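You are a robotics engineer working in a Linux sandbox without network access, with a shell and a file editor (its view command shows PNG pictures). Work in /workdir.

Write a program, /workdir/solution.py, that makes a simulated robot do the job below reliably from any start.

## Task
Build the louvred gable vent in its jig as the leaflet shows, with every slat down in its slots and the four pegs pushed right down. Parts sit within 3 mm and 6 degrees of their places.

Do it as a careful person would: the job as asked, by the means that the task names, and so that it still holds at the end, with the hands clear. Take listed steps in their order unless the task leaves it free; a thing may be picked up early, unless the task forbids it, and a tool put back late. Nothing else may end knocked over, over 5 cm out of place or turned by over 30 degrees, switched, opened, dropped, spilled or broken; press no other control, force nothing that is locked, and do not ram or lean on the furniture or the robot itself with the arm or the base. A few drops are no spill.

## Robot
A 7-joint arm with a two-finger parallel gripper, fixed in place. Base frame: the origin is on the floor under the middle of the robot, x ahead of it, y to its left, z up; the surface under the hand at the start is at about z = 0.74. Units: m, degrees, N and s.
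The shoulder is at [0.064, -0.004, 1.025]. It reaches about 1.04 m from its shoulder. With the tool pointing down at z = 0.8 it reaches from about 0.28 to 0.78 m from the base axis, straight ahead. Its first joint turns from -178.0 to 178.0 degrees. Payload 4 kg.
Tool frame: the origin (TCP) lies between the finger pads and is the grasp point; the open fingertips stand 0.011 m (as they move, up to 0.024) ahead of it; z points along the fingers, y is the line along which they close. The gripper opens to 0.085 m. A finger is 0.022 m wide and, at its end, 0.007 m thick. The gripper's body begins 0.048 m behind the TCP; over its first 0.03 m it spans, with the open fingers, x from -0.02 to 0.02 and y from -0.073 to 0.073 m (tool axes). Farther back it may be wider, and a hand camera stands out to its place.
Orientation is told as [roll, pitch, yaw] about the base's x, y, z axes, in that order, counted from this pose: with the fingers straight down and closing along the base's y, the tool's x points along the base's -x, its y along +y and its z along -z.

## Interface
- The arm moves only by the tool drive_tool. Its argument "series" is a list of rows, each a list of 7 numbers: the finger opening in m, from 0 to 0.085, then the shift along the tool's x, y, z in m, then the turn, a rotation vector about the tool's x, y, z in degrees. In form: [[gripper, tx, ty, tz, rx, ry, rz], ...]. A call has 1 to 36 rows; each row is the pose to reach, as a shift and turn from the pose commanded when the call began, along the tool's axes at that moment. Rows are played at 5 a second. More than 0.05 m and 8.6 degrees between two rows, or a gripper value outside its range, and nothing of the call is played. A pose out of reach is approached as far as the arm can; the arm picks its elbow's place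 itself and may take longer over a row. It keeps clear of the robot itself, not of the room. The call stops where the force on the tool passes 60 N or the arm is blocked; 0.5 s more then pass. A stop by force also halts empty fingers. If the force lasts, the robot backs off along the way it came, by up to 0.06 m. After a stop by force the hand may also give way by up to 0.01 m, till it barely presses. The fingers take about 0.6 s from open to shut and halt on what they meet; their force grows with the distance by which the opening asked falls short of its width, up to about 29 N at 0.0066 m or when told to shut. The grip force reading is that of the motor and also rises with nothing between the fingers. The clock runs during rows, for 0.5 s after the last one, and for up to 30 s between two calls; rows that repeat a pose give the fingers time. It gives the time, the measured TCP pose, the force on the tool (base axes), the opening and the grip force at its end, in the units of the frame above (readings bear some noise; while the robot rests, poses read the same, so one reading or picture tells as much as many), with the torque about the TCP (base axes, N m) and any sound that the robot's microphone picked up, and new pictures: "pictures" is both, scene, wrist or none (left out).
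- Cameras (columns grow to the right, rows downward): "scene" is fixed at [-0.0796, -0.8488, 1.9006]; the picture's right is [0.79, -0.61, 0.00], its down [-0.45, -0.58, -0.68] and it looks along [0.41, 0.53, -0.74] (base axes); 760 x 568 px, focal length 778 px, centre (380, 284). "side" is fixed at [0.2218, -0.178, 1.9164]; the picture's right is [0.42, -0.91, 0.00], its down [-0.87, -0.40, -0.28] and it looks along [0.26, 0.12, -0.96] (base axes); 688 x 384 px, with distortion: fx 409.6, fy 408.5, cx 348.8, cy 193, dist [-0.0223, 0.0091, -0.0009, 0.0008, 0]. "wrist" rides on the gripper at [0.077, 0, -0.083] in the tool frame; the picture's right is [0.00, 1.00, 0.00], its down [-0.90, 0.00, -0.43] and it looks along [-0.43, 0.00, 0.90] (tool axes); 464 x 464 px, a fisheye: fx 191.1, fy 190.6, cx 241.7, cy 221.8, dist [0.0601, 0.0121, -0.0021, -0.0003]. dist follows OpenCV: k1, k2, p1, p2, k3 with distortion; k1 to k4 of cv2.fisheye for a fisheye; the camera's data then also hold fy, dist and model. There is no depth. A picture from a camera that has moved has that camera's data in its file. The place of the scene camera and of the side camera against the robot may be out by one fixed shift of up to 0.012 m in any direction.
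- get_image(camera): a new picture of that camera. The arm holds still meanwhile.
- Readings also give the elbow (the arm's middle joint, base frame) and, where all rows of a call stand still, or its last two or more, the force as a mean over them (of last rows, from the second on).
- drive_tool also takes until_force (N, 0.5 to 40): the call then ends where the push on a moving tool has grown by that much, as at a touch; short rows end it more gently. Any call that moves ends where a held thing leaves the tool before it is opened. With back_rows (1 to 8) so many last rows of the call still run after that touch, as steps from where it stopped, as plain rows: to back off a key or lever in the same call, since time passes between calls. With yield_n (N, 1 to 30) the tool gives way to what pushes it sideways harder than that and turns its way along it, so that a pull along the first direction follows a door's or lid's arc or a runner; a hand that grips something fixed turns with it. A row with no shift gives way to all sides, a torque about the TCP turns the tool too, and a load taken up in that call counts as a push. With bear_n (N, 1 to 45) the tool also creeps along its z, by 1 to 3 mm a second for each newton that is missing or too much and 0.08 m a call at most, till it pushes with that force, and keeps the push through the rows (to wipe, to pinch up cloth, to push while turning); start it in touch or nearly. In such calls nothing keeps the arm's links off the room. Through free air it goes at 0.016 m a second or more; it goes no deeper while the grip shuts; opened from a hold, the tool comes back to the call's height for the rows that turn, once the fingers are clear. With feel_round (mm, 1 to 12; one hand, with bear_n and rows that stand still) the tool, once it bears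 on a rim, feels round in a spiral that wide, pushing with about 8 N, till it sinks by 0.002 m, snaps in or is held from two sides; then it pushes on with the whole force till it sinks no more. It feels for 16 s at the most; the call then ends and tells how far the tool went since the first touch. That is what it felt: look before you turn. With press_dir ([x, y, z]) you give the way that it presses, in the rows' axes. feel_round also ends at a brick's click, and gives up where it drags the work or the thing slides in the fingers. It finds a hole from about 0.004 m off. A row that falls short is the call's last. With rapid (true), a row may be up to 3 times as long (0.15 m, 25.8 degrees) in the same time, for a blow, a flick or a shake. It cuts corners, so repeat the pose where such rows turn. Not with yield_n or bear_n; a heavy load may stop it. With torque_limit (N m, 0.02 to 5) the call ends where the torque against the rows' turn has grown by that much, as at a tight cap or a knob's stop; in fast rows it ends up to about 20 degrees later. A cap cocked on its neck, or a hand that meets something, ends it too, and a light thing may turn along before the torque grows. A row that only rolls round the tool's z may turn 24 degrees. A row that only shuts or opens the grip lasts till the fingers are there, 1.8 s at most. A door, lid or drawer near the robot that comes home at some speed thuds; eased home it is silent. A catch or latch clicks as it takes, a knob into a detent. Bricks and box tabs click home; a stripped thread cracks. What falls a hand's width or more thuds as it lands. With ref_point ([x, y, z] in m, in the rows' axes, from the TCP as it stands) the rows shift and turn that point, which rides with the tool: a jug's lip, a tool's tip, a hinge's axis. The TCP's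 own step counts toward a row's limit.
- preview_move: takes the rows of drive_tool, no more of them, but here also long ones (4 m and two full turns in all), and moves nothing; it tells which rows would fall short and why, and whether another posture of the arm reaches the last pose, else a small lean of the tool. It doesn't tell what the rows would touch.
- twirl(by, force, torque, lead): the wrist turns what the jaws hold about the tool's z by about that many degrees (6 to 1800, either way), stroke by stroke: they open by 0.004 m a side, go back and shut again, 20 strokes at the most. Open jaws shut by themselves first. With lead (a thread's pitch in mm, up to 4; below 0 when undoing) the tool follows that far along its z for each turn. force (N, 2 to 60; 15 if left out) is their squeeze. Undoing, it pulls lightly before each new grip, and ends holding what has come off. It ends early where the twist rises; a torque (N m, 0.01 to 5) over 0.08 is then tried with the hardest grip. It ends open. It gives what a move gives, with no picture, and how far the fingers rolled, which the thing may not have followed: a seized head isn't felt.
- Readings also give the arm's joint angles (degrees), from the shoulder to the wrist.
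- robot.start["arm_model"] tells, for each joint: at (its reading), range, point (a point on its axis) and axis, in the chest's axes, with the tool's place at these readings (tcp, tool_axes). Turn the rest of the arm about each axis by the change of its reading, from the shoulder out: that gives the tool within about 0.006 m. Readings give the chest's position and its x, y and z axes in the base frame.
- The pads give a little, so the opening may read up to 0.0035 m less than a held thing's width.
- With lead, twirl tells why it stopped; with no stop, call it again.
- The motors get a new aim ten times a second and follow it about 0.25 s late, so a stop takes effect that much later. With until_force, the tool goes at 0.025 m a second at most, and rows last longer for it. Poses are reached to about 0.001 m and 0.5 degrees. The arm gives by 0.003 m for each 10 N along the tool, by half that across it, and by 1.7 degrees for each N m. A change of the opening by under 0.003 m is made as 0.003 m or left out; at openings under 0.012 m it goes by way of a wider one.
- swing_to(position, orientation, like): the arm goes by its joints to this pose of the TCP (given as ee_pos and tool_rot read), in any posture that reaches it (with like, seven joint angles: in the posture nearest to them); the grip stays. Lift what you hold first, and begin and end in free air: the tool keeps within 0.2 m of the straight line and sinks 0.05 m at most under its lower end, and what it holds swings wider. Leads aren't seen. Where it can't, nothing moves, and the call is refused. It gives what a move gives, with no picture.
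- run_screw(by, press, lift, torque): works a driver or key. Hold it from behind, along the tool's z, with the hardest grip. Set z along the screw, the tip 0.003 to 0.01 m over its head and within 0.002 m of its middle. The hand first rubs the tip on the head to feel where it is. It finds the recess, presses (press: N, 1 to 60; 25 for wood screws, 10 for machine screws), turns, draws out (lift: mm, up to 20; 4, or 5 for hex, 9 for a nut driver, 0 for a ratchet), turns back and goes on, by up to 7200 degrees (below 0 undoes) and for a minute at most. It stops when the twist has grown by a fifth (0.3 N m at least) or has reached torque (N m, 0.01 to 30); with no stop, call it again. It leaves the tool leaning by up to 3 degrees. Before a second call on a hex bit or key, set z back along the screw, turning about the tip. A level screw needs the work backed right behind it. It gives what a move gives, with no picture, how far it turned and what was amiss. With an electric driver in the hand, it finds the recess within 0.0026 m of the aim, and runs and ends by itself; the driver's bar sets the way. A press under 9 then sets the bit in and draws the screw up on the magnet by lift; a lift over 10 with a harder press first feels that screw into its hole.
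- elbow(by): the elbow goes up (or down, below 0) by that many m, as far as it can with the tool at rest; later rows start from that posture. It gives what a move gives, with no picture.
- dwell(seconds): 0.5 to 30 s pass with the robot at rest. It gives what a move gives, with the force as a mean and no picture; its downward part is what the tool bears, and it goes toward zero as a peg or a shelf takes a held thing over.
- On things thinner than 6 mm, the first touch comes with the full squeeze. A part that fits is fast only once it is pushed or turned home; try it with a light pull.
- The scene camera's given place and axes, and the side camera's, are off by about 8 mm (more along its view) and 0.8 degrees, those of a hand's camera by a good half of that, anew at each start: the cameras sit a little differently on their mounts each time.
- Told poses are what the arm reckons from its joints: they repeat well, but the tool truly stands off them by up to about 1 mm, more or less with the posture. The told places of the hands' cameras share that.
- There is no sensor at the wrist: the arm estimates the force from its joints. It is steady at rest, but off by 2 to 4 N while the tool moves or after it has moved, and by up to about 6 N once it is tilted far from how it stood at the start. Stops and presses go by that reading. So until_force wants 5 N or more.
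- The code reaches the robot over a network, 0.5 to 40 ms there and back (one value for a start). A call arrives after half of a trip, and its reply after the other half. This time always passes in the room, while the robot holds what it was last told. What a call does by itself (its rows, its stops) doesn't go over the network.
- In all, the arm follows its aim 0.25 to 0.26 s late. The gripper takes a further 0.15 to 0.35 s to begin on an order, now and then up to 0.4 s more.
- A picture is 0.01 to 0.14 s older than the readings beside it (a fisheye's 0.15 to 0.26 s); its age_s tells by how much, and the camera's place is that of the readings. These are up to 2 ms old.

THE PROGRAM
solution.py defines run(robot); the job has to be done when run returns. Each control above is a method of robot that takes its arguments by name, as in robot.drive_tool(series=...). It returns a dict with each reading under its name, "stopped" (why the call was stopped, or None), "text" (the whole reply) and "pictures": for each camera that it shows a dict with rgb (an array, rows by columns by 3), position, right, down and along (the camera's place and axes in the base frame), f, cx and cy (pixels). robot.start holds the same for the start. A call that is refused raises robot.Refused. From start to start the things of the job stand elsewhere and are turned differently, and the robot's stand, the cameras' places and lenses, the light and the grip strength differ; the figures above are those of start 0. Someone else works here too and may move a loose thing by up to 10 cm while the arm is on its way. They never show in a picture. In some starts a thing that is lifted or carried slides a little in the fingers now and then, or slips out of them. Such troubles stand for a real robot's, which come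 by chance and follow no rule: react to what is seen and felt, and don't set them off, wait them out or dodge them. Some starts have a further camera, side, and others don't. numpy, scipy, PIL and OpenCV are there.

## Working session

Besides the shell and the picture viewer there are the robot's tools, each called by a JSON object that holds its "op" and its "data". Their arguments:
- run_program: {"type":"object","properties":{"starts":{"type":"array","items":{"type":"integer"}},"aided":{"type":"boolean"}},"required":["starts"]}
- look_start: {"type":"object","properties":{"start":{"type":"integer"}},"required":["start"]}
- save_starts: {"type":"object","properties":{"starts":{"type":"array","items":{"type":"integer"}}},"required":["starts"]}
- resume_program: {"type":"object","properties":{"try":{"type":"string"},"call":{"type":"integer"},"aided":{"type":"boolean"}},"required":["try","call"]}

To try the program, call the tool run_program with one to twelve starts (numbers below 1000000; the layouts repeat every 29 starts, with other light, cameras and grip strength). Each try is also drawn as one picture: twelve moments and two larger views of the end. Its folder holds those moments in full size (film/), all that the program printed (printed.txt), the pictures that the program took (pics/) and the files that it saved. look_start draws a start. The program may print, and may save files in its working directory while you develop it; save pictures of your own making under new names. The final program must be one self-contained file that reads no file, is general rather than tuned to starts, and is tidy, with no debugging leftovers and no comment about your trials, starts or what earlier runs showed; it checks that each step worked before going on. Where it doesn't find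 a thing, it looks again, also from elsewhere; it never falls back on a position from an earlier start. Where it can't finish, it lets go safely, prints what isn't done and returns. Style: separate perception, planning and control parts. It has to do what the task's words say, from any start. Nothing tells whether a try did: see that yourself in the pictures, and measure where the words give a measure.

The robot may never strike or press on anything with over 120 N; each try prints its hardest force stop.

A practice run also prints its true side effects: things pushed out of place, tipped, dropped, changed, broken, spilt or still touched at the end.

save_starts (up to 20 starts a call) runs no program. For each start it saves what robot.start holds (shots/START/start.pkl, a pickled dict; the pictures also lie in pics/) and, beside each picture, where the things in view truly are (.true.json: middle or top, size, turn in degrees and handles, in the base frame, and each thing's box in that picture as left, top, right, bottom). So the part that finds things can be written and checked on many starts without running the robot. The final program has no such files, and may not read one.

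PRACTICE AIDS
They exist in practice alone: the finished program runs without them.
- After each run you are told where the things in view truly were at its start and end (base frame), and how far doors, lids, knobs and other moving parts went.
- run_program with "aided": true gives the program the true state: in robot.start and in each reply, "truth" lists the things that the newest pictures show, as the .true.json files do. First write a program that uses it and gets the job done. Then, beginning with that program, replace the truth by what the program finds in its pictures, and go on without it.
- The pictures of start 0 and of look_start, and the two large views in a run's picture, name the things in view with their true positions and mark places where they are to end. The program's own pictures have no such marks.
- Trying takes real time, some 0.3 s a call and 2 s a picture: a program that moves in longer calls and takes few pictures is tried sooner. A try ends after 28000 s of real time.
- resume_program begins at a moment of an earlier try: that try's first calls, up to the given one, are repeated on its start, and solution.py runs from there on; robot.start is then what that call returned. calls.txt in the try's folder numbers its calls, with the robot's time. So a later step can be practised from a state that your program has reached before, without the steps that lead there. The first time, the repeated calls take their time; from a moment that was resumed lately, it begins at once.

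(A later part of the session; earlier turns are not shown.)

{"op": "run_program", "data": {"starts": [201,202,203,204,205,206,207,208,209,210,211,212]}}

```text
start 201: the program ran to its end; ended at 944 s after 409 calls; force stops 0; side effects: none; picture: runs/014_start201/film.png
truly, at the start (base frame, m): front jamb middle [0.341, -0.159, 0.765], turned -84.0 degrees; louvre slat middle [0.499, 0.333, 0.776], turned -57.0 degrees; louvre slat middle [0.519, 0.303, 0.776], turned -57.0 degrees; louvre slat middle [0.538, 0.273, 0.776], turned -57.0 degrees; louvre slat middle [0.558, 0.242, 0.776], turned -57.0 degrees; louvre slat middle [0.577, 0.212, 0.776], turned -57.0 degrees; louvre slat middle [0.597, 0.182, 0.776], turned -57.0 degrees; notched rail middle [0.634, -0.34, 0.765], turned 18.0 degrees; notched rail middle [0.416, -0.261, 0.765], turned 95.0 degrees; cover strip middle [0.476, -0.421, 0.747], turned 0.0 degrees; cover strip middle [0.491, -0.585, 0.747], turned -43.0 degrees; tall peg middle [0.411, 0.178, 0.79], turned -95.0 degrees; tall peg middle [0.408, 0.142, 0.79], turned -95.0 degrees; tall peg middle [0.404, 0.106, 0.79], turned -95.0 degrees; tall peg middle [0.401, 0.07, 0.79], turned -95.0 degrees; narrow peg block middle [0.406, 0.124, 0.756], turned -95.0 degrees
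truly, at the end (base frame, m): front jamb middle [0.458, -0.08, 0.777], turned -90.0 degrees; louvre slat middle [0.536, -0.171, 0.777], turned -90.0 degrees; louvre slat middle [0.536, -0.133, 0.777], turned -90.0 degrees; louvre slat middle [0.536, -0.095, 0.777], turned -90.0 degrees; louvre slat middle [0.535, -0.057, 0.777], turned -90.0 degrees; louvre slat middle [0.536, -0.019, 0.777], turned -90.0 degrees; louvre slat middle [0.536, 0.019, 0.777], turned -90.0 degrees; notched rail middle [0.536, -0.22, 0.777], turned 0.0 degrees; notched rail middle [0.536, 0.06, 0.777], turned -180.0 degrees; cover strip middle [0.612, -0.079, 0.81], turned 90.0 degrees; cover strip middle [0.459, -0.08, 0.81], turned 90.0 degrees; tall peg middle [0.458, 0.06, 0.794], turned 74.0 degrees; tall peg middle [0.458, -0.22, 0.794], turned 66.0 degrees; tall peg middle [0.613, 0.06, 0.795], turned 86.0 degrees; tall peg middle [0.612, -0.22, 0.794], turned 83.0 degrees; narrow peg block middle [0.406, 0.124, 0.756], turned -95.0 degrees

start 202: the program ran to its end; ended at 854 s after 362 calls; force stops 0; side effects: none; picture: runs/014_start202/film.png
truly, at the start (base frame, m): front jamb middle [0.398, 0.21, 0.765], turned -33.0 degrees; louvre slat middle [0.251, 0.632, 0.776], turned -46.0 degrees; louvre slat middle [0.276, 0.606, 0.776], turned -46.0 degrees; louvre slat middle [0.301, 0.58, 0.776], turned -46.0 degrees; louvre slat middle [0.326, 0.554, 0.776], turned -46.0 degrees; louvre slat middle [0.351, 0.528, 0.776], turned -46.0 degrees; louvre slat middle [0.375, 0.501, 0.776], turned -46.0 degrees; notched rail middle [0.56, 0.092, 0.765], turned 45.0 degrees; notched rail middle [0.675, 0.11, 0.765], turned 61.0 degrees; cover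 strip middle [0.699, 0.01, 0.747], turned 41.0 degrees; cover strip middle [0.85, -0.012, 0.747], turned 31.0 degrees; tall peg middle [0.152, 0.542, 0.79], turned -46.0 degrees; tall peg middle [0.177, 0.516, 0.79], turned -46.0 degrees; tall peg middle [0.202, 0.49, 0.79], turned -46.0 degrees; tall peg middle [0.227, 0.464, 0.79], turned -46.0 degrees; back jamb middle [0.56, 0.376, 0.777], turned -45.0 degrees
truly, at the end (base frame, m): front jamb middle [0.452, 0.267, 0.777], turned -45.0 degrees; louvre slat middle [0.437, 0.393, 0.777], turned -45.0 degrees; louvre slat middle [0.463, 0.365, 0.777], turned -45.0 degrees; louvre slat middle [0.49, 0.338, 0.777], turned -45.0 degrees; louvre slat middle [0.517, 0.311, 0.777], turned -45.0 degrees; louvre slat middle [0.544, 0.285, 0.777], turned -45.0 degrees; louvre slat middle [0.57, 0.258, 0.777], turned -45.0 degrees; notched rail middle [0.605, 0.223, 0.777], turned 45.0 degrees; notched rail middle [0.407, 0.421, 0.777], turned 45.0 degrees; cover strip middle [0.561, 0.377, 0.81], turned 135.0 degrees; cover strip middle [0.452, 0.268, 0.81], turned 135.0 degrees; tall peg middle [0.659, 0.277, 0.794], turned -47.0 degrees; tall peg middle [0.462, 0.476, 0.795], turned -47.0 degrees; tall peg middle [0.551, 0.169, 0.795], turned -47.0 degrees; tall peg middle [0.353, 0.366, 0.795], turned -47.0 degrees; back jamb middle [0.56, 0.377, 0.777], turned -45.0 degrees

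start 203: the program ran to its end; ended at 943 s after 403 calls; force stops 0; side effects: none; picture: runs/014_start203/film.png
truly, at the start (base frame, m): front jamb middle [0.36, -0.07, 0.765], turned -104.0 degrees; louvre slat middle [0.692, 0.416, 0.776], turned -100.0 degrees; louvre slat middle [0.686, 0.381, 0.776], turned -100.0 degrees; louvre slat middle [0.68, 0.345, 0.776], turned -100.0 degrees; louvre slat middle [0.673, 0.31, 0.776], turned -100.0 degrees; louvre slat middle [0.667, 0.274, 0.776], turned -100.0 degrees; louvre slat middle [0.66, 0.239, 0.776], turned -100.0 degrees; notched rail middle [0.507, -0.278, 0.765], turned 179.0 degrees; notched rail middle [0.49, -0.325, 0.765], turned 0.0 degrees; cover strip middle [0.595, -0.378, 0.747], turned -178.0 degrees; cover strip middle [0.543, -0.486, 0.747], turned 0.0 degrees; tall peg middle [0.422, 0.382, 0.79], turned -93.0 degrees; tall peg middle [0.42, 0.346, 0.79], turned -93.0 degrees; tall peg middle [0.418, 0.31, 0.79], turned -93.0 degrees; tall peg middle [0.416, 0.274, 0.79], turned -93.0 degrees; back jamb middle [0.612, -0.03, 0.777], turned -90.0 degrees
truly, at the end (base frame, m): front jamb middle [0.458, -0.03, 0.777], turned -90.0 degrees; louvre slat middle [0.536, -0.121, 0.777], turned -90.0 degrees; louvre slat middle [0.537, -0.083, 0.777], turned -90.0 degrees; louvre slat middle [0.536, -0.045, 0.777], turned -90.0 degrees; louvre slat middle [0.537, 0.069, 0.777], turned -90.0 degrees; louvre slat middle [0.537, 0.031, 0.777], turned -90.0 degrees; louvre slat middle [0.536, -0.007, 0.777], turned -90.0 degrees; notched rail middle [0.536, 0.111, 0.777], turned 180.0 degrees; notched rail middle [0.536, -0.169, 0.777], turned 0.0 degrees;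 cover strip middle [0.459, -0.029, 0.81], turned -90.0 degrees; cover strip middle [0.613, -0.029, 0.81], turned 90.0 degrees; tall peg middle [0.459, 0.111, 0.795], turned 90.0 degrees; tall peg middle [0.459, -0.169, 0.795], turned 89.0 degrees; tall peg middle [0.613, 0.111, 0.794], turned 90.0 degrees; tall peg middle [0.613, -0.169, 0.795], turned 91.0 degrees; back jamb middle [0.612, -0.03, 0.777], turned -90.0 degrees

start 204: the program ran to its end; ended at 861 s after 367 calls; force stops 0; side effects: none; picture: runs/014_start204/film.png
truly, at the start (base frame, m): front jamb middle [0.397, 0.283, 0.765], turned 148.0 degrees; louvre slat middle [0.245, 0.626, 0.776], turned -28.0 degrees; louvre slat middle [0.277, 0.609, 0.776], turned -28.0 degrees; louvre slat middle [0.309, 0.592, 0.776], turned -28.0 degrees; louvre slat middle [0.341, 0.575, 0.776], turned -28.0 degrees; louvre slat middle [0.372, 0.558, 0.776], turned -28.0 degrees; louvre slat middle [0.404, 0.541, 0.776], turned -28.0 degrees; notched rail middle [0.659, 0.194, 0.765], turned 45.0 degrees; notched rail middle [0.715, 0.168, 0.765], turned -133.0 degrees; cover strip middle [0.754, 0.088, 0.747], turned 52.0 degrees; cover strip middle [0.822, -0.015, 0.747], turned 35.0 degrees; tall peg middle [0.151, 0.517, 0.79], turned -54.0 degrees; tall peg middle [0.172, 0.488, 0.79], turned -54.0 degrees; tall peg middle [0.194, 0.459, 0.79], turned -54.0 degrees; tall peg middle [0.215, 0.43, 0.79], turned -54.0 degrees
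truly, at the end (base frame, m): front jamb middle [0.487, 0.303, 0.777], turned -45.0 degrees; louvre slat middle [0.605, 0.293, 0.777], turned -45.0 degrees; louvre slat middle [0.579, 0.321, 0.777], turned -45.0 degrees; louvre slat middle [0.552, 0.348, 0.777], turned -45.0 degrees; louvre slat middle [0.525, 0.374, 0.777], turned -45.0 degrees; louvre slat middle [0.498, 0.401, 0.777], turned -45.0 degrees; louvre slat middle [0.472, 0.429, 0.777], turned -45.0 degrees; notched rail middle [0.64, 0.259, 0.777], turned 45.0 degrees; notched rail middle [0.442, 0.457, 0.777], turned -135.0 degrees; cover strip middle [0.595, 0.413, 0.81], turned 135.0 degrees; cover strip middle [0.487, 0.304, 0.81], turned 135.0 degrees; tall peg middle [0.388, 0.402, 0.795], turned 136.0 degrees; tall peg middle [0.586, 0.204, 0.794], turned 135.0 degrees; tall peg middle [0.496, 0.512, 0.795], turned 136.0 degrees; tall peg middle [0.694, 0.314, 0.795], turned -148.0 degrees; back jamb middle [0.595, 0.412, 0.777], turned -45.0 degrees

start 205: the program ran to its end; ended at 944 s after 396 calls; force stops 0; side effects: none; picture: runs/014_start205/film.png
truly, at the start (base frame, m): front jamb middle [0.224, 0.293, 0.765], turned -42.0 degrees; louvre slat middle [0.102, 0.684, 0.776], turned -20.0 degrees; louvre slat middle [0.135, 0.672, 0.776], turned -20.0 degrees; louvre slat middle [0.169, 0.659, 0.776], turned -20.0 degrees; louvre slat middle [0.203, 0.647, 0.776], turned -20.0 degrees; louvre slat middle [0.237, 0.634, 0.776], turned -20.0 degrees; louvre slat middle [0.27, 0.622, 0.776], turned -20.0 degrees; notched rail middle [0.638, 0.226, 0.765], turned 71.0 degrees; notched rail middle [0.444, 0.2, 0.765], turned -50.0 degrees; cover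 strip middle [0.671, 0.064, 0.747], turned 53.0 degrees; cover strip middle [0.815, 0.037, 0.747], turned 41.0 degrees; tall peg middle [0.053, 0.572, 0.79], turned -64.0 degrees; tall peg middle [0.069, 0.54, 0.79], turned -64.0 degrees; tall peg middle [0.085, 0.508, 0.79], turned -64.0 degrees; tall peg middle [0.101, 0.475, 0.79], turned -64.0 degrees; back jamb middle [0.489, 0.447, 0.777], turned -45.0 degrees
truly, at the end (base frame, m): front jamb middle [0.381, 0.338, 0.777], turned -45.0 degrees; louvre slat middle [0.5, 0.329, 0.777], turned -45.0 degrees; louvre slat middle [0.473, 0.356, 0.777], turned -45.0 degrees; louvre slat middle [0.446, 0.382, 0.777], turned -45.0 degrees; louvre slat middle [0.42, 0.41, 0.777], turned -45.0 degrees; louvre slat middle [0.392, 0.436, 0.777], turned -45.0 degrees; louvre slat middle [0.366, 0.464, 0.777], turned -45.0 degrees; notched rail middle [0.534, 0.294, 0.777], turned 45.0 degrees; notched rail middle [0.336, 0.492, 0.777], turned -135.0 degrees; cover strip middle [0.49, 0.447, 0.81], turned 135.0 degrees; cover strip middle [0.381, 0.339, 0.81], turned 135.0 degrees; tall peg middle [0.282, 0.437, 0.795], turned 116.0 degrees; tall peg middle [0.48, 0.239, 0.795], turned 127.0 degrees; tall peg middle [0.391, 0.546, 0.794], turned 135.0 degrees; tall peg middle [0.588, 0.349, 0.795], turned 135.0 degrees; back jamb middle [0.489, 0.447, 0.777], turned -45.0 degrees

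start 206: the program ran to its end; ended at 1515 s after 689 calls; force stops 0; side effects: none; picture: runs/014_start206/film.png
truly, at the start (base frame, m): front jamb middle [0.345, -0.171, 0.765], turned 85.0 degrees; louvre slat middle [0.505, 0.31, 0.776], turned -88.0 degrees; louvre slat middle [0.506, 0.274, 0.776], turned -88.0 degrees; louvre slat middle [0.507, 0.238, 0.776], turned -88.0 degrees; louvre slat middle [0.508, 0.202, 0.776], turned -88.0 degrees; louvre slat middle [0.51, 0.166, 0.776], turned -88.0 degrees; louvre slat middle [0.511, 0.13, 0.776], turned -88.0 degrees; notched rail middle [0.518, -0.375, 0.765], turned -3.0 degrees; notched rail middle [0.51, -0.428, 0.765], turned 0.0 degrees; cover strip middle [0.545, -0.519, 0.747], turned -174.0 degrees; cover strip middle [0.497, -0.627, 0.747], turned -175.0 degrees; tall peg middle [0.366, 0.199, 0.79], turned -93.0 degrees; tall peg middle [0.364, 0.163, 0.79], turned -93.0 degrees; tall peg middle [0.362, 0.127, 0.79], turned -93.0 degrees; tall peg middle [0.36, 0.091, 0.79], turned -93.0 degrees; back jamb middle [0.612, -0.13, 0.777], turned -90.0 degrees
truly, at the end (base frame, m): front jamb middle [0.458, -0.13, 0.777], turned -90.0 degrees; louvre slat middle [0.536, -0.221, 0.777], turned -90.0 degrees; louvre slat middle [0.535, -0.183, 0.777], turned -90.0 degrees; louvre slat middle [0.536, -0.145, 0.777], turned -90.0 degrees; louvre slat middle [0.536, -0.107, 0.777], turned -90.0 degrees; louvre slat middle [0.536, -0.069, 0.777], turned -90.0 degrees; louvre slat middle [0.536, -0.031, 0.777], turned -90.0 degrees; notched rail middle [0.536, 0.01, 0.777], turned 0.0 degrees; notched rail middle [0.536, -0.27, 0.777], turned 0.0 degrees; cover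 strip middle [0.613, -0.13, 0.81], turned -90.0 degrees; cover strip middle [0.459, -0.13, 0.81], turned -90.0 degrees; tall peg middle [0.612, -0.27, 0.795], turned -90.0 degrees; tall peg middle [0.486, 0.14, 0.772], turned -100.0 degrees; tall peg middle [0.613, 0.01, 0.795], turned -88.0 degrees; tall peg middle [0.459, -0.27, 0.795], turned -74.0 degrees
Not done: peg 4 and all steps after it, because no part can be taken for it.

start 207: the program ran to its end; ended at 889 s after 386 calls; force stops 0; side effects: none; picture: runs/014_start207/film.png
truly, at the start (base frame, m): front jamb middle [0.413, 0.183, 0.765], turned -45.0 degrees; louvre slat middle [0.168, 0.639, 0.776], turned -50.0 degrees; louvre slat middle [0.191, 0.611, 0.776], turned -50.0 degrees; louvre slat middle [0.214, 0.584, 0.776], turned -50.0 degrees; louvre slat middle [0.237, 0.556, 0.776], turned -50.0 degrees; louvre slat middle [0.26, 0.528, 0.776], turned -50.0 degrees; louvre slat middle [0.283, 0.501, 0.776], turned -50.0 degrees; notched rail middle [0.635, 0.151, 0.765], turned 43.0 degrees; notched rail middle [0.781, 0.199, 0.765], turned 47.0 degrees; cover strip middle [0.802, 0.106, 0.747], turned 49.0 degrees; cover strip middle [0.831, -0.028, 0.747], turned 42.0 degrees; tall peg middle [0.148, 0.454, 0.79], turned -74.0 degrees; tall peg middle [0.158, 0.419, 0.79], turned -74.0 degrees; tall peg middle [0.167, 0.385, 0.79], turned -74.0 degrees; tall peg middle [0.177, 0.35, 0.79], turned -74.0 degrees; back jamb middle [0.56, 0.376, 0.777], turned -45.0 degrees
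truly, at the end (base frame, m): front jamb middle [0.451, 0.268, 0.777], turned -45.0 degrees; louvre slat middle [0.57, 0.258, 0.777], turned -45.0 degrees; louvre slat middle [0.543, 0.285, 0.777], turned -45.0 degrees; louvre slat middle [0.516, 0.312, 0.777], turned -45.0 degrees; louvre slat middle [0.49, 0.339, 0.777], turned -45.0 degrees; louvre slat middle [0.463, 0.366, 0.777], turned -45.0 degrees; louvre slat middle [0.436, 0.393, 0.777], turned -45.0 degrees; notched rail middle [0.605, 0.224, 0.777], turned 45.0 degrees; notched rail middle [0.407, 0.422, 0.777], turned 45.0 degrees; cover strip middle [0.559, 0.378, 0.81], turned 135.0 degrees; cover strip middle [0.451, 0.269, 0.81], turned 135.0 degrees; tall peg middle [0.352, 0.368, 0.795], turned 135.0 degrees; tall peg middle [0.55, 0.17, 0.795], turned 134.0 degrees; tall peg middle [0.461, 0.476, 0.795], turned 136.0 degrees; tall peg middle [0.659, 0.278, 0.795], turned 135.0 degrees; back jamb middle [0.56, 0.377, 0.777], turned -45.0 degrees

start 208: the program ran to its end; ended at 623 s after 279 calls; force stops 0; side effects: none; picture: runs/014_start208/film.png
truly, at the start (base frame, m): front jamb middle [0.355, 0.232, 0.765], turned 133.0 degrees; louvre slat middle [0.176, 0.62, 0.776], turned -49.0 degrees; louvre slat middle [0.199, 0.593, 0.776], turned -49.0 degrees; louvre slat middle [0.223, 0.566, 0.776], turned -49.0 degrees; louvre slat middle [0.246, 0.539, 0.776], turned -49.0 degrees; louvre slat middle [0.27, 0.511, 0.776], turned -49.0 degrees; louvre slat middle [0.293, 0.484, 0.776], turned -49.0 degrees; notched rail middle [0.603, 0.118, 0.765], turned 56.0 degrees; notched rail middle [0.724, 0.142, 0.765], turned -130.0 degrees; cover strip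 middle [0.75, 0.056, 0.747], turned 39.0 degrees; cover strip middle [0.859, 0.061, 0.747], turned -134.0 degrees; tall peg middle [0.104, 0.485, 0.79], turned -64.0 degrees; tall peg middle [0.12, 0.452, 0.79], turned -64.0 degrees; tall peg middle [0.136, 0.42, 0.79], turned -64.0 degrees; tall peg middle [0.152, 0.388, 0.79], turned -64.0 degrees; back jamb middle [0.56, 0.376, 0.777], turned -45.0 degrees
truly, at the end (base frame, m): front jamb middle [0.458, 0.274, 0.777], turned -45.0 degrees; louvre slat middle [0.176, 0.62, 0.776], turned -49.0 degrees; louvre slat middle [0.199, 0.593, 0.776], turned -49.0 degrees; louvre slat middle [0.223, 0.566, 0.776], turned -49.0 degrees; louvre slat middle [0.246, 0.539, 0.776], turned -49.0 degrees; louvre slat middle [0.27, 0.511, 0.776], turned -49.0 degrees; louvre slat middle [0.293, 0.484, 0.776], turned -49.0 degrees; notched rail middle [0.603, 0.118, 0.765], turned 56.0 degrees; notched rail middle [0.724, 0.142, 0.765], turned -130.0 degrees; cover strip middle [0.75, 0.056, 0.747], turned 39.0 degrees; cover strip middle [0.859, 0.061, 0.747], turned -134.0 degrees; tall peg middle [0.104, 0.485, 0.79], turned -64.0 degrees; tall peg middle [0.12, 0.452, 0.79], turned -64.0 degrees; tall peg middle [0.136, 0.42, 0.79], turned -64.0 degrees; tall peg middle [0.152, 0.388, 0.79], turned -64.0 degrees
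Not done: front jamb and all steps after it, because it doesn't sit in its place.

start 209: the program ran to its end; ended at 880 s after 378 calls; force stops 0; side effects: none; picture: runs/014_start209/film.png
truly, at the start (base frame, m): front jamb middle [0.349, -0.077, 0.765], turned 103.0 degrees; louvre slat middle [0.593, 0.314, 0.776], turned -61.0 degrees; louvre slat middle [0.611, 0.282, 0.776], turned -61.0 degrees; louvre slat middle [0.628, 0.251, 0.776], turned -61.0 degrees; louvre slat middle [0.646, 0.219, 0.776], turned -61.0 degrees; louvre slat middle [0.664, 0.188, 0.776], turned -61.0 degrees; louvre slat middle [0.681, 0.157, 0.776], turned -61.0 degrees; notched rail middle [0.523, -0.352, 0.765], turned -16.0 degrees; notched rail middle [0.485, -0.435, 0.765], turned -4.0 degrees; cover strip middle [0.501, -0.503, 0.747], turned 3.0 degrees; cover strip middle [0.491, -0.634, 0.747], turned 19.0 degrees; tall peg middle [0.462, 0.268, 0.79], turned -76.0 degrees; tall peg middle [0.471, 0.233, 0.79], turned -76.0 degrees; tall peg middle [0.479, 0.198, 0.79], turned -76.0 degrees; tall peg middle [0.488, 0.163, 0.79], turned -76.0 degrees; back jamb middle [0.612, -0.13, 0.777], turned -90.0 degrees
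truly, at the end (base frame, m): front jamb middle [0.458, -0.13, 0.777], turned -90.0 degrees; louvre slat middle [0.536, -0.031, 0.777], turned -90.0 degrees; louvre slat middle [0.536, -0.069, 0.777], turned -90.0 degrees; louvre slat middle [0.536, -0.107, 0.777], turned -90.0 degrees; louvre slat middle [0.536, -0.145, 0.777], turned -90.0 degrees; louvre slat middle [0.535, -0.183, 0.777], turned -90.0 degrees; louvre slat middle [0.536, -0.221, 0.777], turned -90.0 degrees; notched rail middle [0.536, 0.01, 0.777], turned 0.0 degrees; notched rail middle [0.536, -0.27, 0.777], turned 0.0 degrees; cover strip middle [0.613, -0.13, 0.81], turned 90.0 degrees; cover strip middle [0.459, -0.129, 0.81], turned 90.0 degrees; tall peg middle [0.612, -0.27, 0.794], turned -89.0 degrees; tall peg middle [0.613, 0.01, 0.795], turned -89.0 degrees; tall peg middle [0.459, -0.27, 0.795], turned -75.0 degrees; tall peg middle [0.459, 0.011, 0.795], turned -89.0 degrees; back jamb middle [0.612, -0.13, 0.777], turned -90.0 degrees

start 210: the program ran to its end; ended at 862 s after 366 calls; force stops 0; side effects: none; picture: runs/014_start210/film.png
truly, at the start (base frame, m): front jamb middle [0.328, 0.329, 0.765], turned -61.0 degrees; louvre slat middle [0.17, 0.786, 0.776], turned -56.0 degrees; louvre slat middle [0.19, 0.757, 0.776], turned -56.0 degrees; louvre slat middle [0.21, 0.727, 0.776], turned -56.0 degrees; louvre slat middle [0.231, 0.697, 0.776], turned -56.0 degrees; louvre slat middle [0.251, 0.667, 0.776], turned -56.0 degrees; louvre slat middle [0.271, 0.638, 0.776], turned -56.0 degrees; notched rail middle [0.736, 0.022, 0.765], turned 48.0 degrees; notched rail middle [0.59, 0.213, 0.765], turned -119.0 degrees; cover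 strip middle [0.687, 0.161, 0.747], turned 37.0 degrees; cover strip middle [0.73, 0.097, 0.747], turned 46.0 degrees; tall peg middle [0.137, 0.595, 0.79], turned -43.0 degrees; tall peg middle [0.163, 0.57, 0.79], turned -43.0 degrees; tall peg middle [0.189, 0.545, 0.79], turned -43.0 degrees; tall peg middle [0.215, 0.521, 0.79], turned -43.0 degrees; narrow peg block middle [0.176, 0.558, 0.756], turned -43.0 degrees
truly, at the end (base frame, m): front jamb middle [0.416, 0.374, 0.777], turned -45.0 degrees; louvre slat middle [0.534, 0.364, 0.777], turned -45.0 degrees; louvre slat middle [0.508, 0.391, 0.777], turned -45.0 degrees; louvre slat middle [0.481, 0.419, 0.777], turned -45.0 degrees; louvre slat middle [0.454, 0.445, 0.777], turned -45.0 degrees; louvre slat middle [0.401, 0.499, 0.777], turned -45.0 degrees; louvre slat middle [0.428, 0.472, 0.777], turned -45.0 degrees; notched rail middle [0.569, 0.33, 0.777], turned 45.0 degrees; notched rail middle [0.371, 0.528, 0.777], turned -135.0 degrees; cover strip middle [0.524, 0.483, 0.81], turned 135.0 degrees; cover strip middle [0.416, 0.374, 0.81], turned 135.0 degrees; tall peg middle [0.317, 0.473, 0.795], turned 134.0 degrees; tall peg middle [0.515, 0.275, 0.794], turned 135.0 degrees; tall peg middle [0.425, 0.582, 0.795], turned 179.0 degrees; tall peg middle [0.624, 0.384, 0.795], turned -60.0 degrees; narrow peg block middle [0.176, 0.558, 0.756], turned -43.0 degrees

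start 211: the program ran to its end; ended at 920 s after 386 calls; force stops 0; side effects: none; picture: runs/014_start211/film.png
truly, at the start (base frame, m): front jamb middle [0.319, -0.043, 0.765], turned -88.0 degrees; louvre slat middle [0.582, 0.345, 0.776], turned -84.0 degrees; louvre slat middle [0.586, 0.309, 0.776], turned -84.0 degrees; louvre slat middle [0.589, 0.273, 0.776], turned -84.0 degrees; louvre slat middle [0.593, 0.237, 0.776], turned -84.0 degrees; louvre slat middle [0.596, 0.201, 0.776], turned -84.0 degrees; louvre slat middle [0.6, 0.165, 0.776], turned -84.0 degrees; notched rail middle [0.515, -0.342, 0.765], turned -9.0 degrees; notched rail middle [0.731, -0.404, 0.765], turned -149.0 degrees; cover strip middle [0.467, -0.67, 0.747], turned 178.0 degrees; cover strip middle [0.484, -0.527, 0.747], turned 177.0 degrees; tall peg middle [0.416, 0.278, 0.79], turned -106.0 degrees; tall peg middle [0.406, 0.243, 0.79], turned -106.0 degrees; tall peg middle [0.397, 0.209, 0.79], turned -106.0 degrees; tall peg middle [0.387, 0.174, 0.79], turned -106.0 degrees; back jamb middle [0.612, -0.13, 0.777], turned -90.0 degrees
truly, at the end (base frame, m): front jamb middle [0.458, -0.13, 0.777], turned -90.0 degrees; louvre slat middle [0.535, -0.221, 0.777], turned -90.0 degrees; louvre slat middle [0.536, -0.183, 0.777], turned -90.0 degrees; louvre slat middle [0.535, -0.145, 0.777], turned -90.0 degrees; louvre slat middle [0.535, -0.107, 0.777], turned -90.0 degrees; louvre slat middle [0.536, -0.069, 0.777], turned -90.0 degrees; louvre slat middle [0.536, -0.031, 0.777], turned -90.0 degrees; notched rail middle [0.536, -0.27, 0.777], turned 0.0 degrees; notched rail middle [0.536, 0.01, 0.777], turned 180.0 degrees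; cover strip middle [0.459, -0.129, 0.81], turned -90.0 degrees; cover strip middle [0.613, -0.129, 0.81], turned -90.0 degrees; tall peg middle [0.458, 0.01, 0.795], turned 88.0 degrees; tall peg middle [0.459, -0.27, 0.795], turned 92.0 degrees; tall peg middle [0.612, 0.011, 0.794], turned 93.0 degrees; tall peg middle [0.613, -0.27, 0.794], turned 93.0 degrees; back jamb middle [0.612, -0.13, 0.777], turned -90.0 degrees

start 212: the program ran to its end; ended at 872 s after 369 calls; force stops 0; side effects: none; picture: runs/014_start212/film.png
truly, at the start (base frame, m): front jamb middle [0.328, 0.22, 0.765], turned -51.0 degrees; louvre slat middle [0.142, 0.662, 0.776], turned -10.0 degrees; louvre slat middle [0.177, 0.656, 0.776], turned -10.0 degrees; louvre slat middle [0.213, 0.65, 0.776], turned -10.0 degrees; louvre slat middle [0.248, 0.644, 0.776], turned -10.0 degrees; louvre slat middle [0.284, 0.638, 0.776], turned -10.0 degrees; louvre slat middle [0.319, 0.632, 0.776], turned -10.0 degrees; notched rail middle [0.558, 0.202, 0.765], turned 47.0 degrees; notched rail middle [0.599, 0.136, 0.765], turned -131.0 degrees; cover strip middle [0.785, 0.006, 0.747], turned -167.0 degrees; cover strip middle [0.656, 0.084, 0.747], turned 44.0 degrees; tall peg middle [0.161, 0.508, 0.79], turned -80.0 degrees; tall peg middle [0.167, 0.472, 0.79], turned -80.0 degrees; tall peg middle [0.173, 0.437, 0.79], turned -80.0 degrees; tall peg middle [0.18, 0.402, 0.79], turned -80.0 degrees; back jamb middle [0.489, 0.447, 0.777], turned -45.0 degrees
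truly, at the end (base frame, m): front jamb middle [0.38, 0.339, 0.777], turned -45.0 degrees; louvre slat middle [0.498, 0.328, 0.777], turned -45.0 degrees; louvre slat middle [0.472, 0.356, 0.777], turned -45.0 degrees; louvre slat middle [0.445, 0.382, 0.777], turned -45.0 degrees; louvre slat middle [0.419, 0.41, 0.777], turned -45.0 degrees; louvre slat middle [0.391, 0.436, 0.777], turned -45.0 degrees; louvre slat middle [0.365, 0.464, 0.777], turned -45.0 degrees; notched rail middle [0.336, 0.493, 0.777], turned 45.0 degrees; notched rail middle [0.534, 0.294, 0.777], turned -135.0 degrees; cover strip middle [0.38, 0.339, 0.81], turned -45.0 degrees; cover strip middle [0.489, 0.448, 0.81], turned 135.0 degrees; tall peg middle [0.281, 0.438, 0.795], turned 135.0 degrees; tall peg middle [0.479, 0.24, 0.795], turned 139.0 degrees; tall peg middle [0.39, 0.547, 0.794], turned 132.0 degrees; tall peg middle [0.588, 0.349, 0.794], turned 135.0 degrees; narrow peg block middle [0.17, 0.455, 0.756], turned -80.0 degrees
```

```bash
cd /workdir/runs; cat 014_start208/notes.txt | cut -c1-200 | head -90
```

```text
c17 v7 jig True [506.0 321.2 740.0 h-45.00 t0.00] 0.834 [ 5.05  0.89 -8.3 ]
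c31 v14   find_group front jamb 1 0.862 [355.0 231.1 765.0 h133.24 t0.00]
c31 v14   find_group slat rack 7 0.727 [234.7 551.9 753.0 h-139.25 t0.00]
c31 v14   find_group peg block 5 0.747 [128.2 435.9 756.0 h-63.55 t0.00]
c31 v14   find_group cover strip 1 0.933 [859.2 60.0 747.5 h46.15 t0.00]
c31 v14   find_group rail 1 0.767 [724.8 141.0 765.0 h49.66 t0.00]
c31 v14   find_group cover strip 1 0.943 [750.3 55.4 747.5 h38.89 t0.00]
c31 v14   find_group rail 1 0.927 [603.4 117.5 765.0 h-124.04 t0.00]
c31 v14 front jamb front jamb [355.0 231.1 765.0 h133.24 t0.00] cost 0 hold [-6.0 0.0 28.5 | 178.46 -0.00 23.49] 0.044 0
c33 v15   confirm front jamb 1 0.96 [0.2 -0.1 -0.1 | -0.00 0.00 0.06]
c36 v16   confirm front jamb 2 0.888 [-0.0 0.1 -0.0 | 0.00 -0.00 0.06]
c40 v17   held 0.0241 [0.7 -0.2 -0.1 | 0.10 -0.00 -0.05]
c43 v18   aim 0.716 [-3.8 -0.1 -9.5 | 0.15 3.28 0.63]
c45 v19   aim 0.745 [-1.5 -0.2 1.3 | -0.16 2.75 0.09]
c47 v19   down 23.8 [-7.5, 4.2, 11.5]
c49 v20   aim 0.705 [-3.3 -0.2 4.1 | -0.01 5.24 0.15]
c51 v20   down 28 [-6.3, 6.7, 10.2]
c53 v21   aim 0.842 [4.4 0.3 -14.5 | -0.43 0.29 -0.53]
c55 v21   down 12.6 [-5.9, 6.7, 17.6]
c57 v22   aim 0.574 [-2.0 1.1 -2.1 | 0.70 4.93 0.90]
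c58 v22 TROUBLE it slipped out of the fingers | stopped in row 2: the held thing left the tool; the commanded pose is now the measured one
c61 v23   seated 0.496 [0.2 -4.9 1.6 | -0.41 -0.02 -0.14]
c61 v23 TROUBLE it doesn't sit in its place | None
c70 v27   find_group front jamb 1 0 []
c70 v27   find_group front jamb 1 0 []
c70 v27   find_group front jamb 1 0 []
c70 v27   find_part front jamb 0 [449.1 263.0 778.9 h-45.20 t2.62] last [448.3 263.1 778.5 h-45.14 t0.41]
c84 v34   find_group front jamb 1 0 []
c84 v34   find_group front jamb 1 0 []
c84 v34   find_group front jamb 1 0 []
c84 v34   find_part front jamb 0 [449.1 263.0 778.9 h-45.20 t2.62] last [448.3 263.1 778.5 h-45.14 t0.41]
c98 v41   find_group front jamb 1 0 []
c98 v41   find_group front jamb 1 0 []
c98 v41   find_group front jamb 1 0 []
c98 v41   find_part front jamb 0 [449.1 263.0 778.9 h-45.20 t2.62] last [448.3 263.1 778.5 h-45.14 t0.41]
c106 v45   find_group front jamb 1 0 []
c106 v45   find_group front jamb 1 0 []
c106 v45   find_group front jamb 1 0 []
c106 v45   find_part front jamb 0 [446.8 260.2 777.9 h-45.07 t7.60] last [448.3 263.1 778.5 h-45.14 t0.41]
c120 v52   find_group front jamb 1 0 []
c120 v52   find_group front jamb 1 0 []
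c120 v52   find_group front jamb 1 0 []
c120 v52   find_part front jamb 0 [447.8 261.2 780.2 h-45.09 t5.47] last [448.3 263.1 778.5 h-45.14 t0.41]
c134 v59   find_group front jamb 1 0 []
c134 v59   find_group front jamb 1 0 []
c134 v59   find_group front jamb 1 0 []
c134 v59   find_part front jamb 0 [447.8 261.2 780.2 h-45.09 t5.47] last [448.3 263.1 778.5 h-45.14 t0.41]
c142 v63   find_group front jamb 1 0 []
c142 v63   find_group front jamb 1 0 []
c142 v63   find_group front jamb 1 0 []
c142 v63   find_part front jamb 0 [447.2 259.9 777.9 h-45.11 t7.47] last [448.3 263.1 778.5 h-45.14 t0.41]
c156 v70   find_group front jamb 1 0 []
c156 v70   find_group front jamb 1 0 []
c156 v70   find_group front jamb 1 0 []
c156 v70   find_part front jamb 0 [447.7 261.3 780.1 h-45.12 t5.36] last [448.3 263.1 778.5 h-45.14 t0.41]
c170 v77   find_group front jamb 1 0 []
c170 v77   find_group front jamb 1 0 []
c170 v77   find_group front jamb 1 0 []
c170 v77   find_part front jamb 0 [447.7 261.3 780.1 h-45.12 t5.36] last [448.3 263.1 778.5 h-45.14 t0.41]
c178 v81   find_group front jamb 1 0 []
c178 v81   find_group front jamb 1 0 []
c178 v81   find_group front jamb 1 0 []
c178 v81   find_part front jamb 0 [446.5 260.2 777.7 h-44.99 t7.70] last [448.3 263.1 778.5 h-45.14 t0.41]
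c192 v88   find_group front jamb 1 0 []
c192 v88   find_group front jamb 1 0 []
c192 v88   find_group front jamb 1 0 []
c192 v88   find_part front jamb 0 [447.3 261.6 780.1 h-45.01 t5.17] last [448.3 263.1 778.5 h-45.14 t0.41]
c206 v95   find_group front jamb 1 0 []
c206 v95   find_group front jamb 1 0 []
c206 v95   find_group front jamb 1 0 []
c206 v95   find_part front jamb 0 [447.3 261.6 780.1 h-45.01 t5.17] last [448.3 263.1 778.5 h-45.14 t0.41]
c214 v99   find_group front jamb 1 0 []
c214 v99   find_group front jamb 1 0 []
c214 v99   find_group front jamb 1 0 []
c214 v99   find_part front jamb 0 [446.9 259.7 777.5 h-45.13 t7.80] last [448.3 263.1 778.5 h-45.14 t0.41]
c228 v106   find_group front jamb 1 0 []
c228 v106   find_group front jamb 1 0 []
c228 v106   find_group front jamb 1 0 []
c228 v106   find_part front jamb 0 [447.8 261.3 780.2 h-45.12 t5.13] last [448.3 263.1 778.5 h-45.14 t0.41]
c242 v113   find_group front jamb 1 0 []
c242 v113   find_group front jamb 1 0 []
c242 v113   find_group front jamb 1 0 []
c242 v113   find_part front jamb 0 [447.8 261.3 780.2 h-45.12 t5.13] last [448.3 263.1 778.5 h-45.14 t0.41]
c250 v117   find_group front jamb 1 0 []
c250 v117   find_group front jamb 1 0 []
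c250 v117   find_group front jamb 1 0 []
c250 v117   find_part front jamb 0 [447.0 259.7 777.5 h-45.13 t7.33] last [448.3 263.1 778.5 h-45.14 t0.41]
c264 v124   find_group front jamb 1 0 []
c264 v124   find_group front jamb 1 0 []
c264 v124   find_group front jamb 1 0 []
```

```bash
cd /workdir/runs; grep -n "peg [1-4] " 014_start206/notes.txt | cut -c1-200; sed -n '/peg 1 /,$p' 014_start206/notes.txt | cut -c1-200 | head -90; for d in 014_*; do echo $d $(grep -c TROUBLE $d/notes.txt); done
```

```text
27:c70 v27   confirm peg 4 0.903 [-0.1 0.5 0.1 | 0.66 0.39 -0.00]
53:c134 v44   confirm peg 4 0.849 [0.3 0.8 0.1 | 0.87 0.08 0.00]
54:c134 v44   confirm peg 4 0.87 [0.0 1.0 0.1 | 0.94 0.55 0.00]
120:c306 v88 peg 1 peg [366.3 198.7 790.7 h-92.93 t0.85] cost 0.5 hold [0.0 0.0 48.7 | 180.00 0.00 0.00] 0.032 0.01
122:c313 v90   confirm peg 2 0.767 [-0.0 -0.4 0.1 | -0.19 0.18 0.00]
128:c330 v93 peg 2 peg [364.4 163.0 790.7 h-93.00 t1.23] cost 0.5 hold [0.0 0.0 48.7 | 180.00 0.00 0.00] 0.032 0.01
130:c336 v95   confirm peg 2 0.77 [-0.4 -0.2 0.1 | 0.14 0.23 -0.00]
135:c350 v100   confirm peg 4 0.891 [0.2 -0.3 -0.0 | -0.67 -0.47 0.00]
136:c350 v100   confirm peg 4 0.875 [-0.2 0.2 0.1 | 0.13 0.07 0.00]
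137:c350 v100   find_group peg 1 0.12 [224.3 -57.9 746.0 h94.15 t90.00]
139:c364 v107   find_group peg 1 0.401 [474.6 552.6 746.0 h119.16 t90.00]
141:c378 v114   find_group peg 1 0.295 [475.9 552.6 746.0 h118.46 t90.00]
143:c378 v114 peg 2 peg [362.0 127.0 790.7 h-93.13 t0.32] cost 0.5 hold [0.0 0.0 48.7 | 180.00 0.00 0.00] 0.032 0.01
145:c384 v116   confirm peg 2 0.703 [-0.3 -0.3 0.1 | 0.10 0.30 0.00]
151:c401 v119 peg 3 peg [360.2 90.6 790.8 h-93.14 t0.35] cost 0.5 hold [0.0 0.0 48.7 | 180.00 0.00 0.00] 0.032 0.01
153:c407 v121   confirm peg 2 0.709 [-0.3 -0.3 0.1 | 0.34 0.05 0.00]
156:c420 v126   find_group peg 1 0.281 [80.8 16.2 746.0 h-70.99 t90.00]
159:c434 v133   find_group peg 1 0.321 [474.9 551.4 746.0 h121.22 t90.00]
161:c448 v140   find_group peg 1 0.269 [450.4 -814.5 746.0 h-115.44 t90.00]
163:c448 v140 peg 3 peg [359.9 91.1 791.1 h-93.12 t0.74] cost 0.5 hold [0.0 0.0 48.7 | 180.00 0.00 0.00] 0.032 0.01
165:c454 v142   confirm peg 2 0.744 [-0.1 0.1 0.1 | 0.54 0.14 0.00]
171:c480 v149   find_group peg 1 0.29 [727.1 -199.5 746.0 h-114.71 t90.00]
173:c494 v156   find_group peg 1 0.375 [474.8 551.7 746.0 h119.43 t90.00]
175:c508 v163   find_group peg 1 0.311 [28.9 -879.0 746.0 h169.55 t90.00]
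177:c516 v167   find_group peg 1 0.29 [731.6 -201.6 746.0 h-115.21 t90.00]
179:c530 v174   find_group peg 1 0.345 [475.3 551.5 746.0 h118.55 t90.00]
181:c544 v181   find_group peg 1 0.282 [710.0 -173.9 746.0 h74.29 t90.00]
183:c552 v185   find_group peg 1 0.289 [728.0 -197.5 746.0 h66.29 t90.00]
185:c566 v192   find_group peg 1 0.358 [474.4 552.1 746.0 h146.16 t90.00]
187:c580 v199   find_group peg 1 0.264 [727.4 -202.8 746.0 h-111.71 t90.00]
189:c588 v203   find_group peg 1 0.289 [727.9 -195.4 746.0 h65.29 t90.00]
191:c602 v210   find_group peg 1 0.399 [475.4 550.4 746.0 h113.08 t90.00]
193:c616 v217   find_group peg 1 0.283 [475.2 550.3 746.0 h-57.97 t90.00]
195:c624 v221   find_group peg 1 0.29 [732.6 -197.9 746.0 h-110.79 t90.00]
197:c638 v228   find_group peg 1 0.385 [474.0 553.2 746.0 h114.87 t90.00]
199:c652 v235   find_group peg 1 0.31 [474.2 552.9 746.0 h118.02 t90.00]
201:c660 v239   find_group peg 1 0.289 [729.5 -199.5 746.0 h65.79 t90.00]
203:c674 v246   find_group peg 1 0.378 [474.2 552.3 746.0 h-63.35 t90.00]
205:c688 v253   find_group peg 1 0.33 [27.7 -879.9 746.0 h171.12 t90.00]
c306 v88 peg 1 peg [366.3 198.7 790.7 h-92.93 t0.85] cost 0.5 hold [0.0 0.0 48.7 | 180.00 0.00 0.00] 0.032 0.01
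c310 v89   confirm peg block 1 0.95 [-0.0 0.2 0.0 | 0.00 -0.00 -0.07]
c313 v90   confirm peg 2 0.767 [-0.0 -0.4 0.1 | -0.19 0.18 0.00]
c317 v91   held 0.012 [-0.4 0.0 0.4 | 0.00 0.32 -0.00]
c319 v92   aim 0.596 [0.1 -0.1 -0.0 | -0.02 -0.02 -0.00]
c321 v93   aim 0.589 [0.0 -0.0 0.0 | -0.01 -0.02 -0.00]
c324 v93   down 9.71 [1.2, -0.3, 0.4]
c330 v93   pressed -0.267
c330 v93 peg 2 peg [364.4 163.0 790.7 h-93.00 t1.23] cost 0.5 hold [0.0 0.0 48.7 | 180.00 0.00 0.00] 0.032 0.01
c333 v94   confirm peg block 1 0.954 [0.3 0.3 0.0 | 0.00 -0.00 -0.07]
c336 v95   confirm peg 2 0.77 [-0.4 -0.2 0.1 | 0.14 0.23 -0.00]
c340 v96   held 0.012 [-0.2 0.0 0.4 | -0.00 0.18 -0.00]
c341 v96 TROUBLE it slipped out of the fingers | stopped in row 8: the held thing left the tool; the commanded pose is now the measured one
c350 v100   confirm slat rack 4 0.883 [-0.2 -0.1 0.0 | -0.00 0.00 -0.12]
c350 v100   confirm peg block 4 0.943 [-0.4 -0.1 0.1 | -0.00 -0.00 -0.06]
c350 v100   confirm peg 4 0.891 [0.2 -0.3 -0.0 | -0.67 -0.47 0.00]
c350 v100   confirm peg 4 0.875 [-0.2 0.2 0.1 | 0.13 0.07 0.00]
c350 v100   find_group peg 1 0.12 [224.3 -57.9 746.0 h94.15 t90.00]
c350 v100   find_part peg 0.221 [365.4 171.6 790.9 h-93.06 t1.45] last [364.5 163.2 790.8 h-93.06 t1.49]
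c364 v107   find_group peg 1 0.401 [474.6 552.6 746.0 h119.16 t90.00]
c364 v107   find_part peg 0.251 [474.6 552.6 746.0 h119.16 t90.00] last [364.5 163.2 790.8 h-93.06 t1.49]
c378 v114   find_group peg 1 0.295 [475.9 552.6 746.0 h118.46 t90.00]
c378 v114   find_part peg 0.221 [365.4 171.6 790.9 h-93.06 t1.45] last [364.5 163.2 790.8 h-93.06 t1.49]
c378 v114 peg 2 peg [362.0 127.0 790.7 h-93.13 t0.32] cost 0.5 hold [0.0 0.0 48.7 | 180.00 0.00 0.00] 0.032 0.01
c381 v115   confirm peg block 1 0.959 [0.5 0.3 0.0 | 0.00 0.00 -0.01]
c384 v116   confirm peg 2 0.703 [-0.3 -0.3 0.1 | 0.10 0.30 0.00]
c388 v117   held 0.012 [0.2 -0.0 -0.4 | 0.00 -0.11 0.00]
c390 v118   aim 0.57 [-0.1 -0.1 0.0 | -0.02 -0.04 0.00]
c392 v119   aim 0.602 [-0.1 -0.1 0.0 | -0.02 -0.03 0.00]
c395 v119   down 10.3 [1.4, 0.7, -0.7]
c401 v119   pressed -0.179
c401 v119 peg 3 peg [360.2 90.6 790.8 h-93.14 t0.35] cost 0.5 hold [0.0 0.0 48.7 | 180.00 0.00 0.00] 0.032 0.01
c404 v120   confirm peg block 1 0.958 [-0.1 -0.1 0.0 | 0.00 -0.00 0.02]
c407 v121   confirm peg 2 0.709 [-0.3 -0.3 0.1 | 0.34 0.05 0.00]
c411 v122 TROUBLE it slipped out of the fingers | stopped in row 4: the held thing left the tool; the commanded pose is now the measured one
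c420 v126   confirm peg block 4 0.935 [-0.2 -0.4 -0.0 | -0.00 0.00 0.11]
c420 v126   find_group peg 1 0.281 [80.8 16.2 746.0 h-70.99 t90.00]
c420 v126   find_part peg 0.324 [364.0 163.4 790.7 h-93.07 t1.15] last [364.5 163.2 790.8 h-93.06 t1.49]
c420 v126   find_part peg 0.78 [359.9 91.1 791.1 h-93.12 t0.74] last [359.8 91.1 791.0 h-93.12 t0.63]
c434 v133   find_group peg 1 0.321 [474.9 551.4 746.0 h121.22 t90.00]
c434 v133   find_part peg 0.318 [364.0 157.4 790.6 h-93.05 t2.01] last [364.5 163.2 790.8 h-93.06 t1.49]
c448 v140   find_group peg 1 0.269 [450.4 -814.5 746.0 h-115.44 t90.00]
c448 v140   find_part peg 0.323 [364.0 163.4 790.7 h-93.07 t0.96] last [364.5 163.2 790.8 h-93.06 t1.49]
c448 v140 peg 3 peg [359.9 91.1 791.1 h-93.12 t0.74] cost 0.5 hold [0.0 0.0 48.7 | 180.00 0.00 0.00] 0.032 0.01
c451 v141   confirm peg block 1 0.958 [0.3 0.3 0.0 | 0.00 -0.00 -0.16]
c454 v142   confirm peg 2 0.744 [-0.1 0.1 0.1 | 0.54 0.14 0.00]
c458 v143   held 0.0117 [-0.6 -0.0 -0.2 | -0.00 0.06 -0.00]
c460 v144   aim 0.606 [-0.0 -0.1 0.0 | -0.03 -0.01 0.00]
c462 v145   aim 0.528 [-0.0 -0.1 0.0 | -0.02 -0.02 0.00]
c465 v145   down 9.96 [-1.7, 0.1, 0.5]
c471 v145   pressed 0.0229
c480 v149   find_group peg 1 0.29 [727.1 -199.5 746.0 h-114.71 t90.00]
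c480 v149   find_part peg 0.189 [363.8 161.8 790.8 h-93.06 t1.37] last [364.5 163.2 790.8 h-93.06 t1.49]
c494 v156   find_group peg 1 0.375 [474.8 551.7 746.0 h119.43 t90.00]
c494 v156   find_part peg 0.225 [474.8 551.7 746.0 h119.43 t90.00] last [364.5 163.2 790.8 h-93.06 t1.49]
c508 v163   find_group peg 1 0.311 [28.9 -879.0 746.0 h169.55 t90.00]
c508 v163   find_part peg 0.277 [363.4 167.6 790.9 h-93.07 t1.72] last [364.5 163.2 790.8 h-93.06 t1.49]
c516 v167   find_group peg 1 0.29 [731.6 -201.6 746.0 h-115.21 t90.00]
c516 v167   find_part peg 0.241 [363.6 162.5 790.8 h-93.07 t1.35] last [364.5 163.2 790.8 h-93.06 t1.49]
c530 v174   find_group peg 1 0.345 [475.3 551.5 746.0 h118.55 t90.00]
c530 v174   find_part peg 0.231 [363.2 162.0 790.8 h-93.05 t2.03] last [364.5 163.2 790.8 h-93.06 t1.49]
c544 v181   find_group peg 1 0.282 [710.0 -173.9 746.0 h74.29 t90.00]
c544 v181   find_part peg 0.309 [363.0 158.9 790.7 h-93.04 t3.06] last [364.5 163.2 790.8 h-93.06 t1.49]
c552 v185   find_group peg 1 0.289 [728.0 -197.5 746.0 h66.29 t90.00]
c552 v185   find_part peg 0.249 [363.4 162.3 790.8 h-93.06 t1.66] last [364.5 163.2 790.8 h-93.06 t1.49]
c566 v192   find_group peg 1 0.358 [474.4 552.1 746.0 h146.16 t90.00]
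c566 v192   find_part peg 0.241 [363.5 158.6 790.7 h-93.05 t2.30] last [364.5 163.2 790.8 h-93.06 t1.49]
c580 v199   find_group peg 1 0.264 [727.4 -202.8 746.0 h-111.71 t90.00]
c580 v199   find_part peg 0.274 [363.1 158.4 790.7 h-93.04 t2.70] last [364.5 163.2 790.8 h-93.06 t1.49]
c588 v203   find_group peg 1 0.289 [727.9 -195.4 746.0 h65.29 t90.00]
c588 v203   find_part peg 0.258 [363.5 162.7 790.8 h-93.07 t1.33] last [364.5 163.2 790.8 h-93.06 t1.49]
c602 v210   find_group peg 1 0.399 [475.4 550.4 746.0 h113.08 t90.00]
c602 v210   find_part peg 0.249 [475.4 550.4 746.0 h113.08 t90.00] last [364.5 163.2 790.8 h-93.06 t1.49]
c616 v217   find_group peg 1 0.283 [475.2 550.3 746.0 h-57.97 t90.00]
c616 v217   find_part peg 0.204 [363.1 158.6 790.7 h-93.05 t3.05] last [364.5 163.2 790.8 h-93.06 t1.49]
c624 v221   find_group peg 1 0.29 [732.6 -197.9 746.0 h-110.79 t90.00]
c624 v221   find_part peg 0.213 [364.2 162.9 790.8 h-93.07 t1.29] last [364.5 163.2 790.8 h-93.06 t1.49]
c638 v228   find_group peg 1 0.385 [474.0 553.2 746.0 h114.87 t90.00]
c638 v228   find_part peg 0.235 [474.0 553.2 746.0 h114.87 t90.00] last [364.5 163.2 790.8 h-93.06 t1.49]
c652 v235   find_group peg 1 0.31 [474.2 552.9 746.0 h118.02 t90.00]
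c652 v235   find_part peg 0.282 [363.4 158.2 790.6 h-93.04 t2.52] last [364.5 163.2 790.8 h-93.06 t1.49]
c660 v239   find_group peg 1 0.289 [729.5 -199.5 746.0 h65.79 t90.00]
c660 v239   find_part peg 0.193 [364.1 162.7 790.8 h-93.07 t1.32] last [364.5 163.2 790.8 h-93.06 t1.49]
c674 v246   find_group peg 1 0.378 [474.2 552.3 746.0 h-63.35 t90.00]
c674 v246   find_part peg 0.228 [474.2 552.3 746.0 h-63.35 t90.00] last [364.5 163.2 790.8 h-93.06 t1.49]
c688 v253   find_group peg 1 0.33 [27.7 -879.9 746.0 h171.12 t90.00]
c688 v253   find_part peg 0.226 [363.8 165.0 790.8 h-93.10 t1.83] last [364.5 163.2 790.8 h-93.06 t1.49]
c688 v253 TROUBLE no part can be taken for it | None
c689 v253 end 1.51e+03 113 MB 337
014_start201 2
014_start202 0
014_start203 2
014_start204 0
014_start205 1
014_start206 5
014_start207 1
014_start208 3
014_start209 0
014_start210 0
014_start211 0
014_start212 0
```

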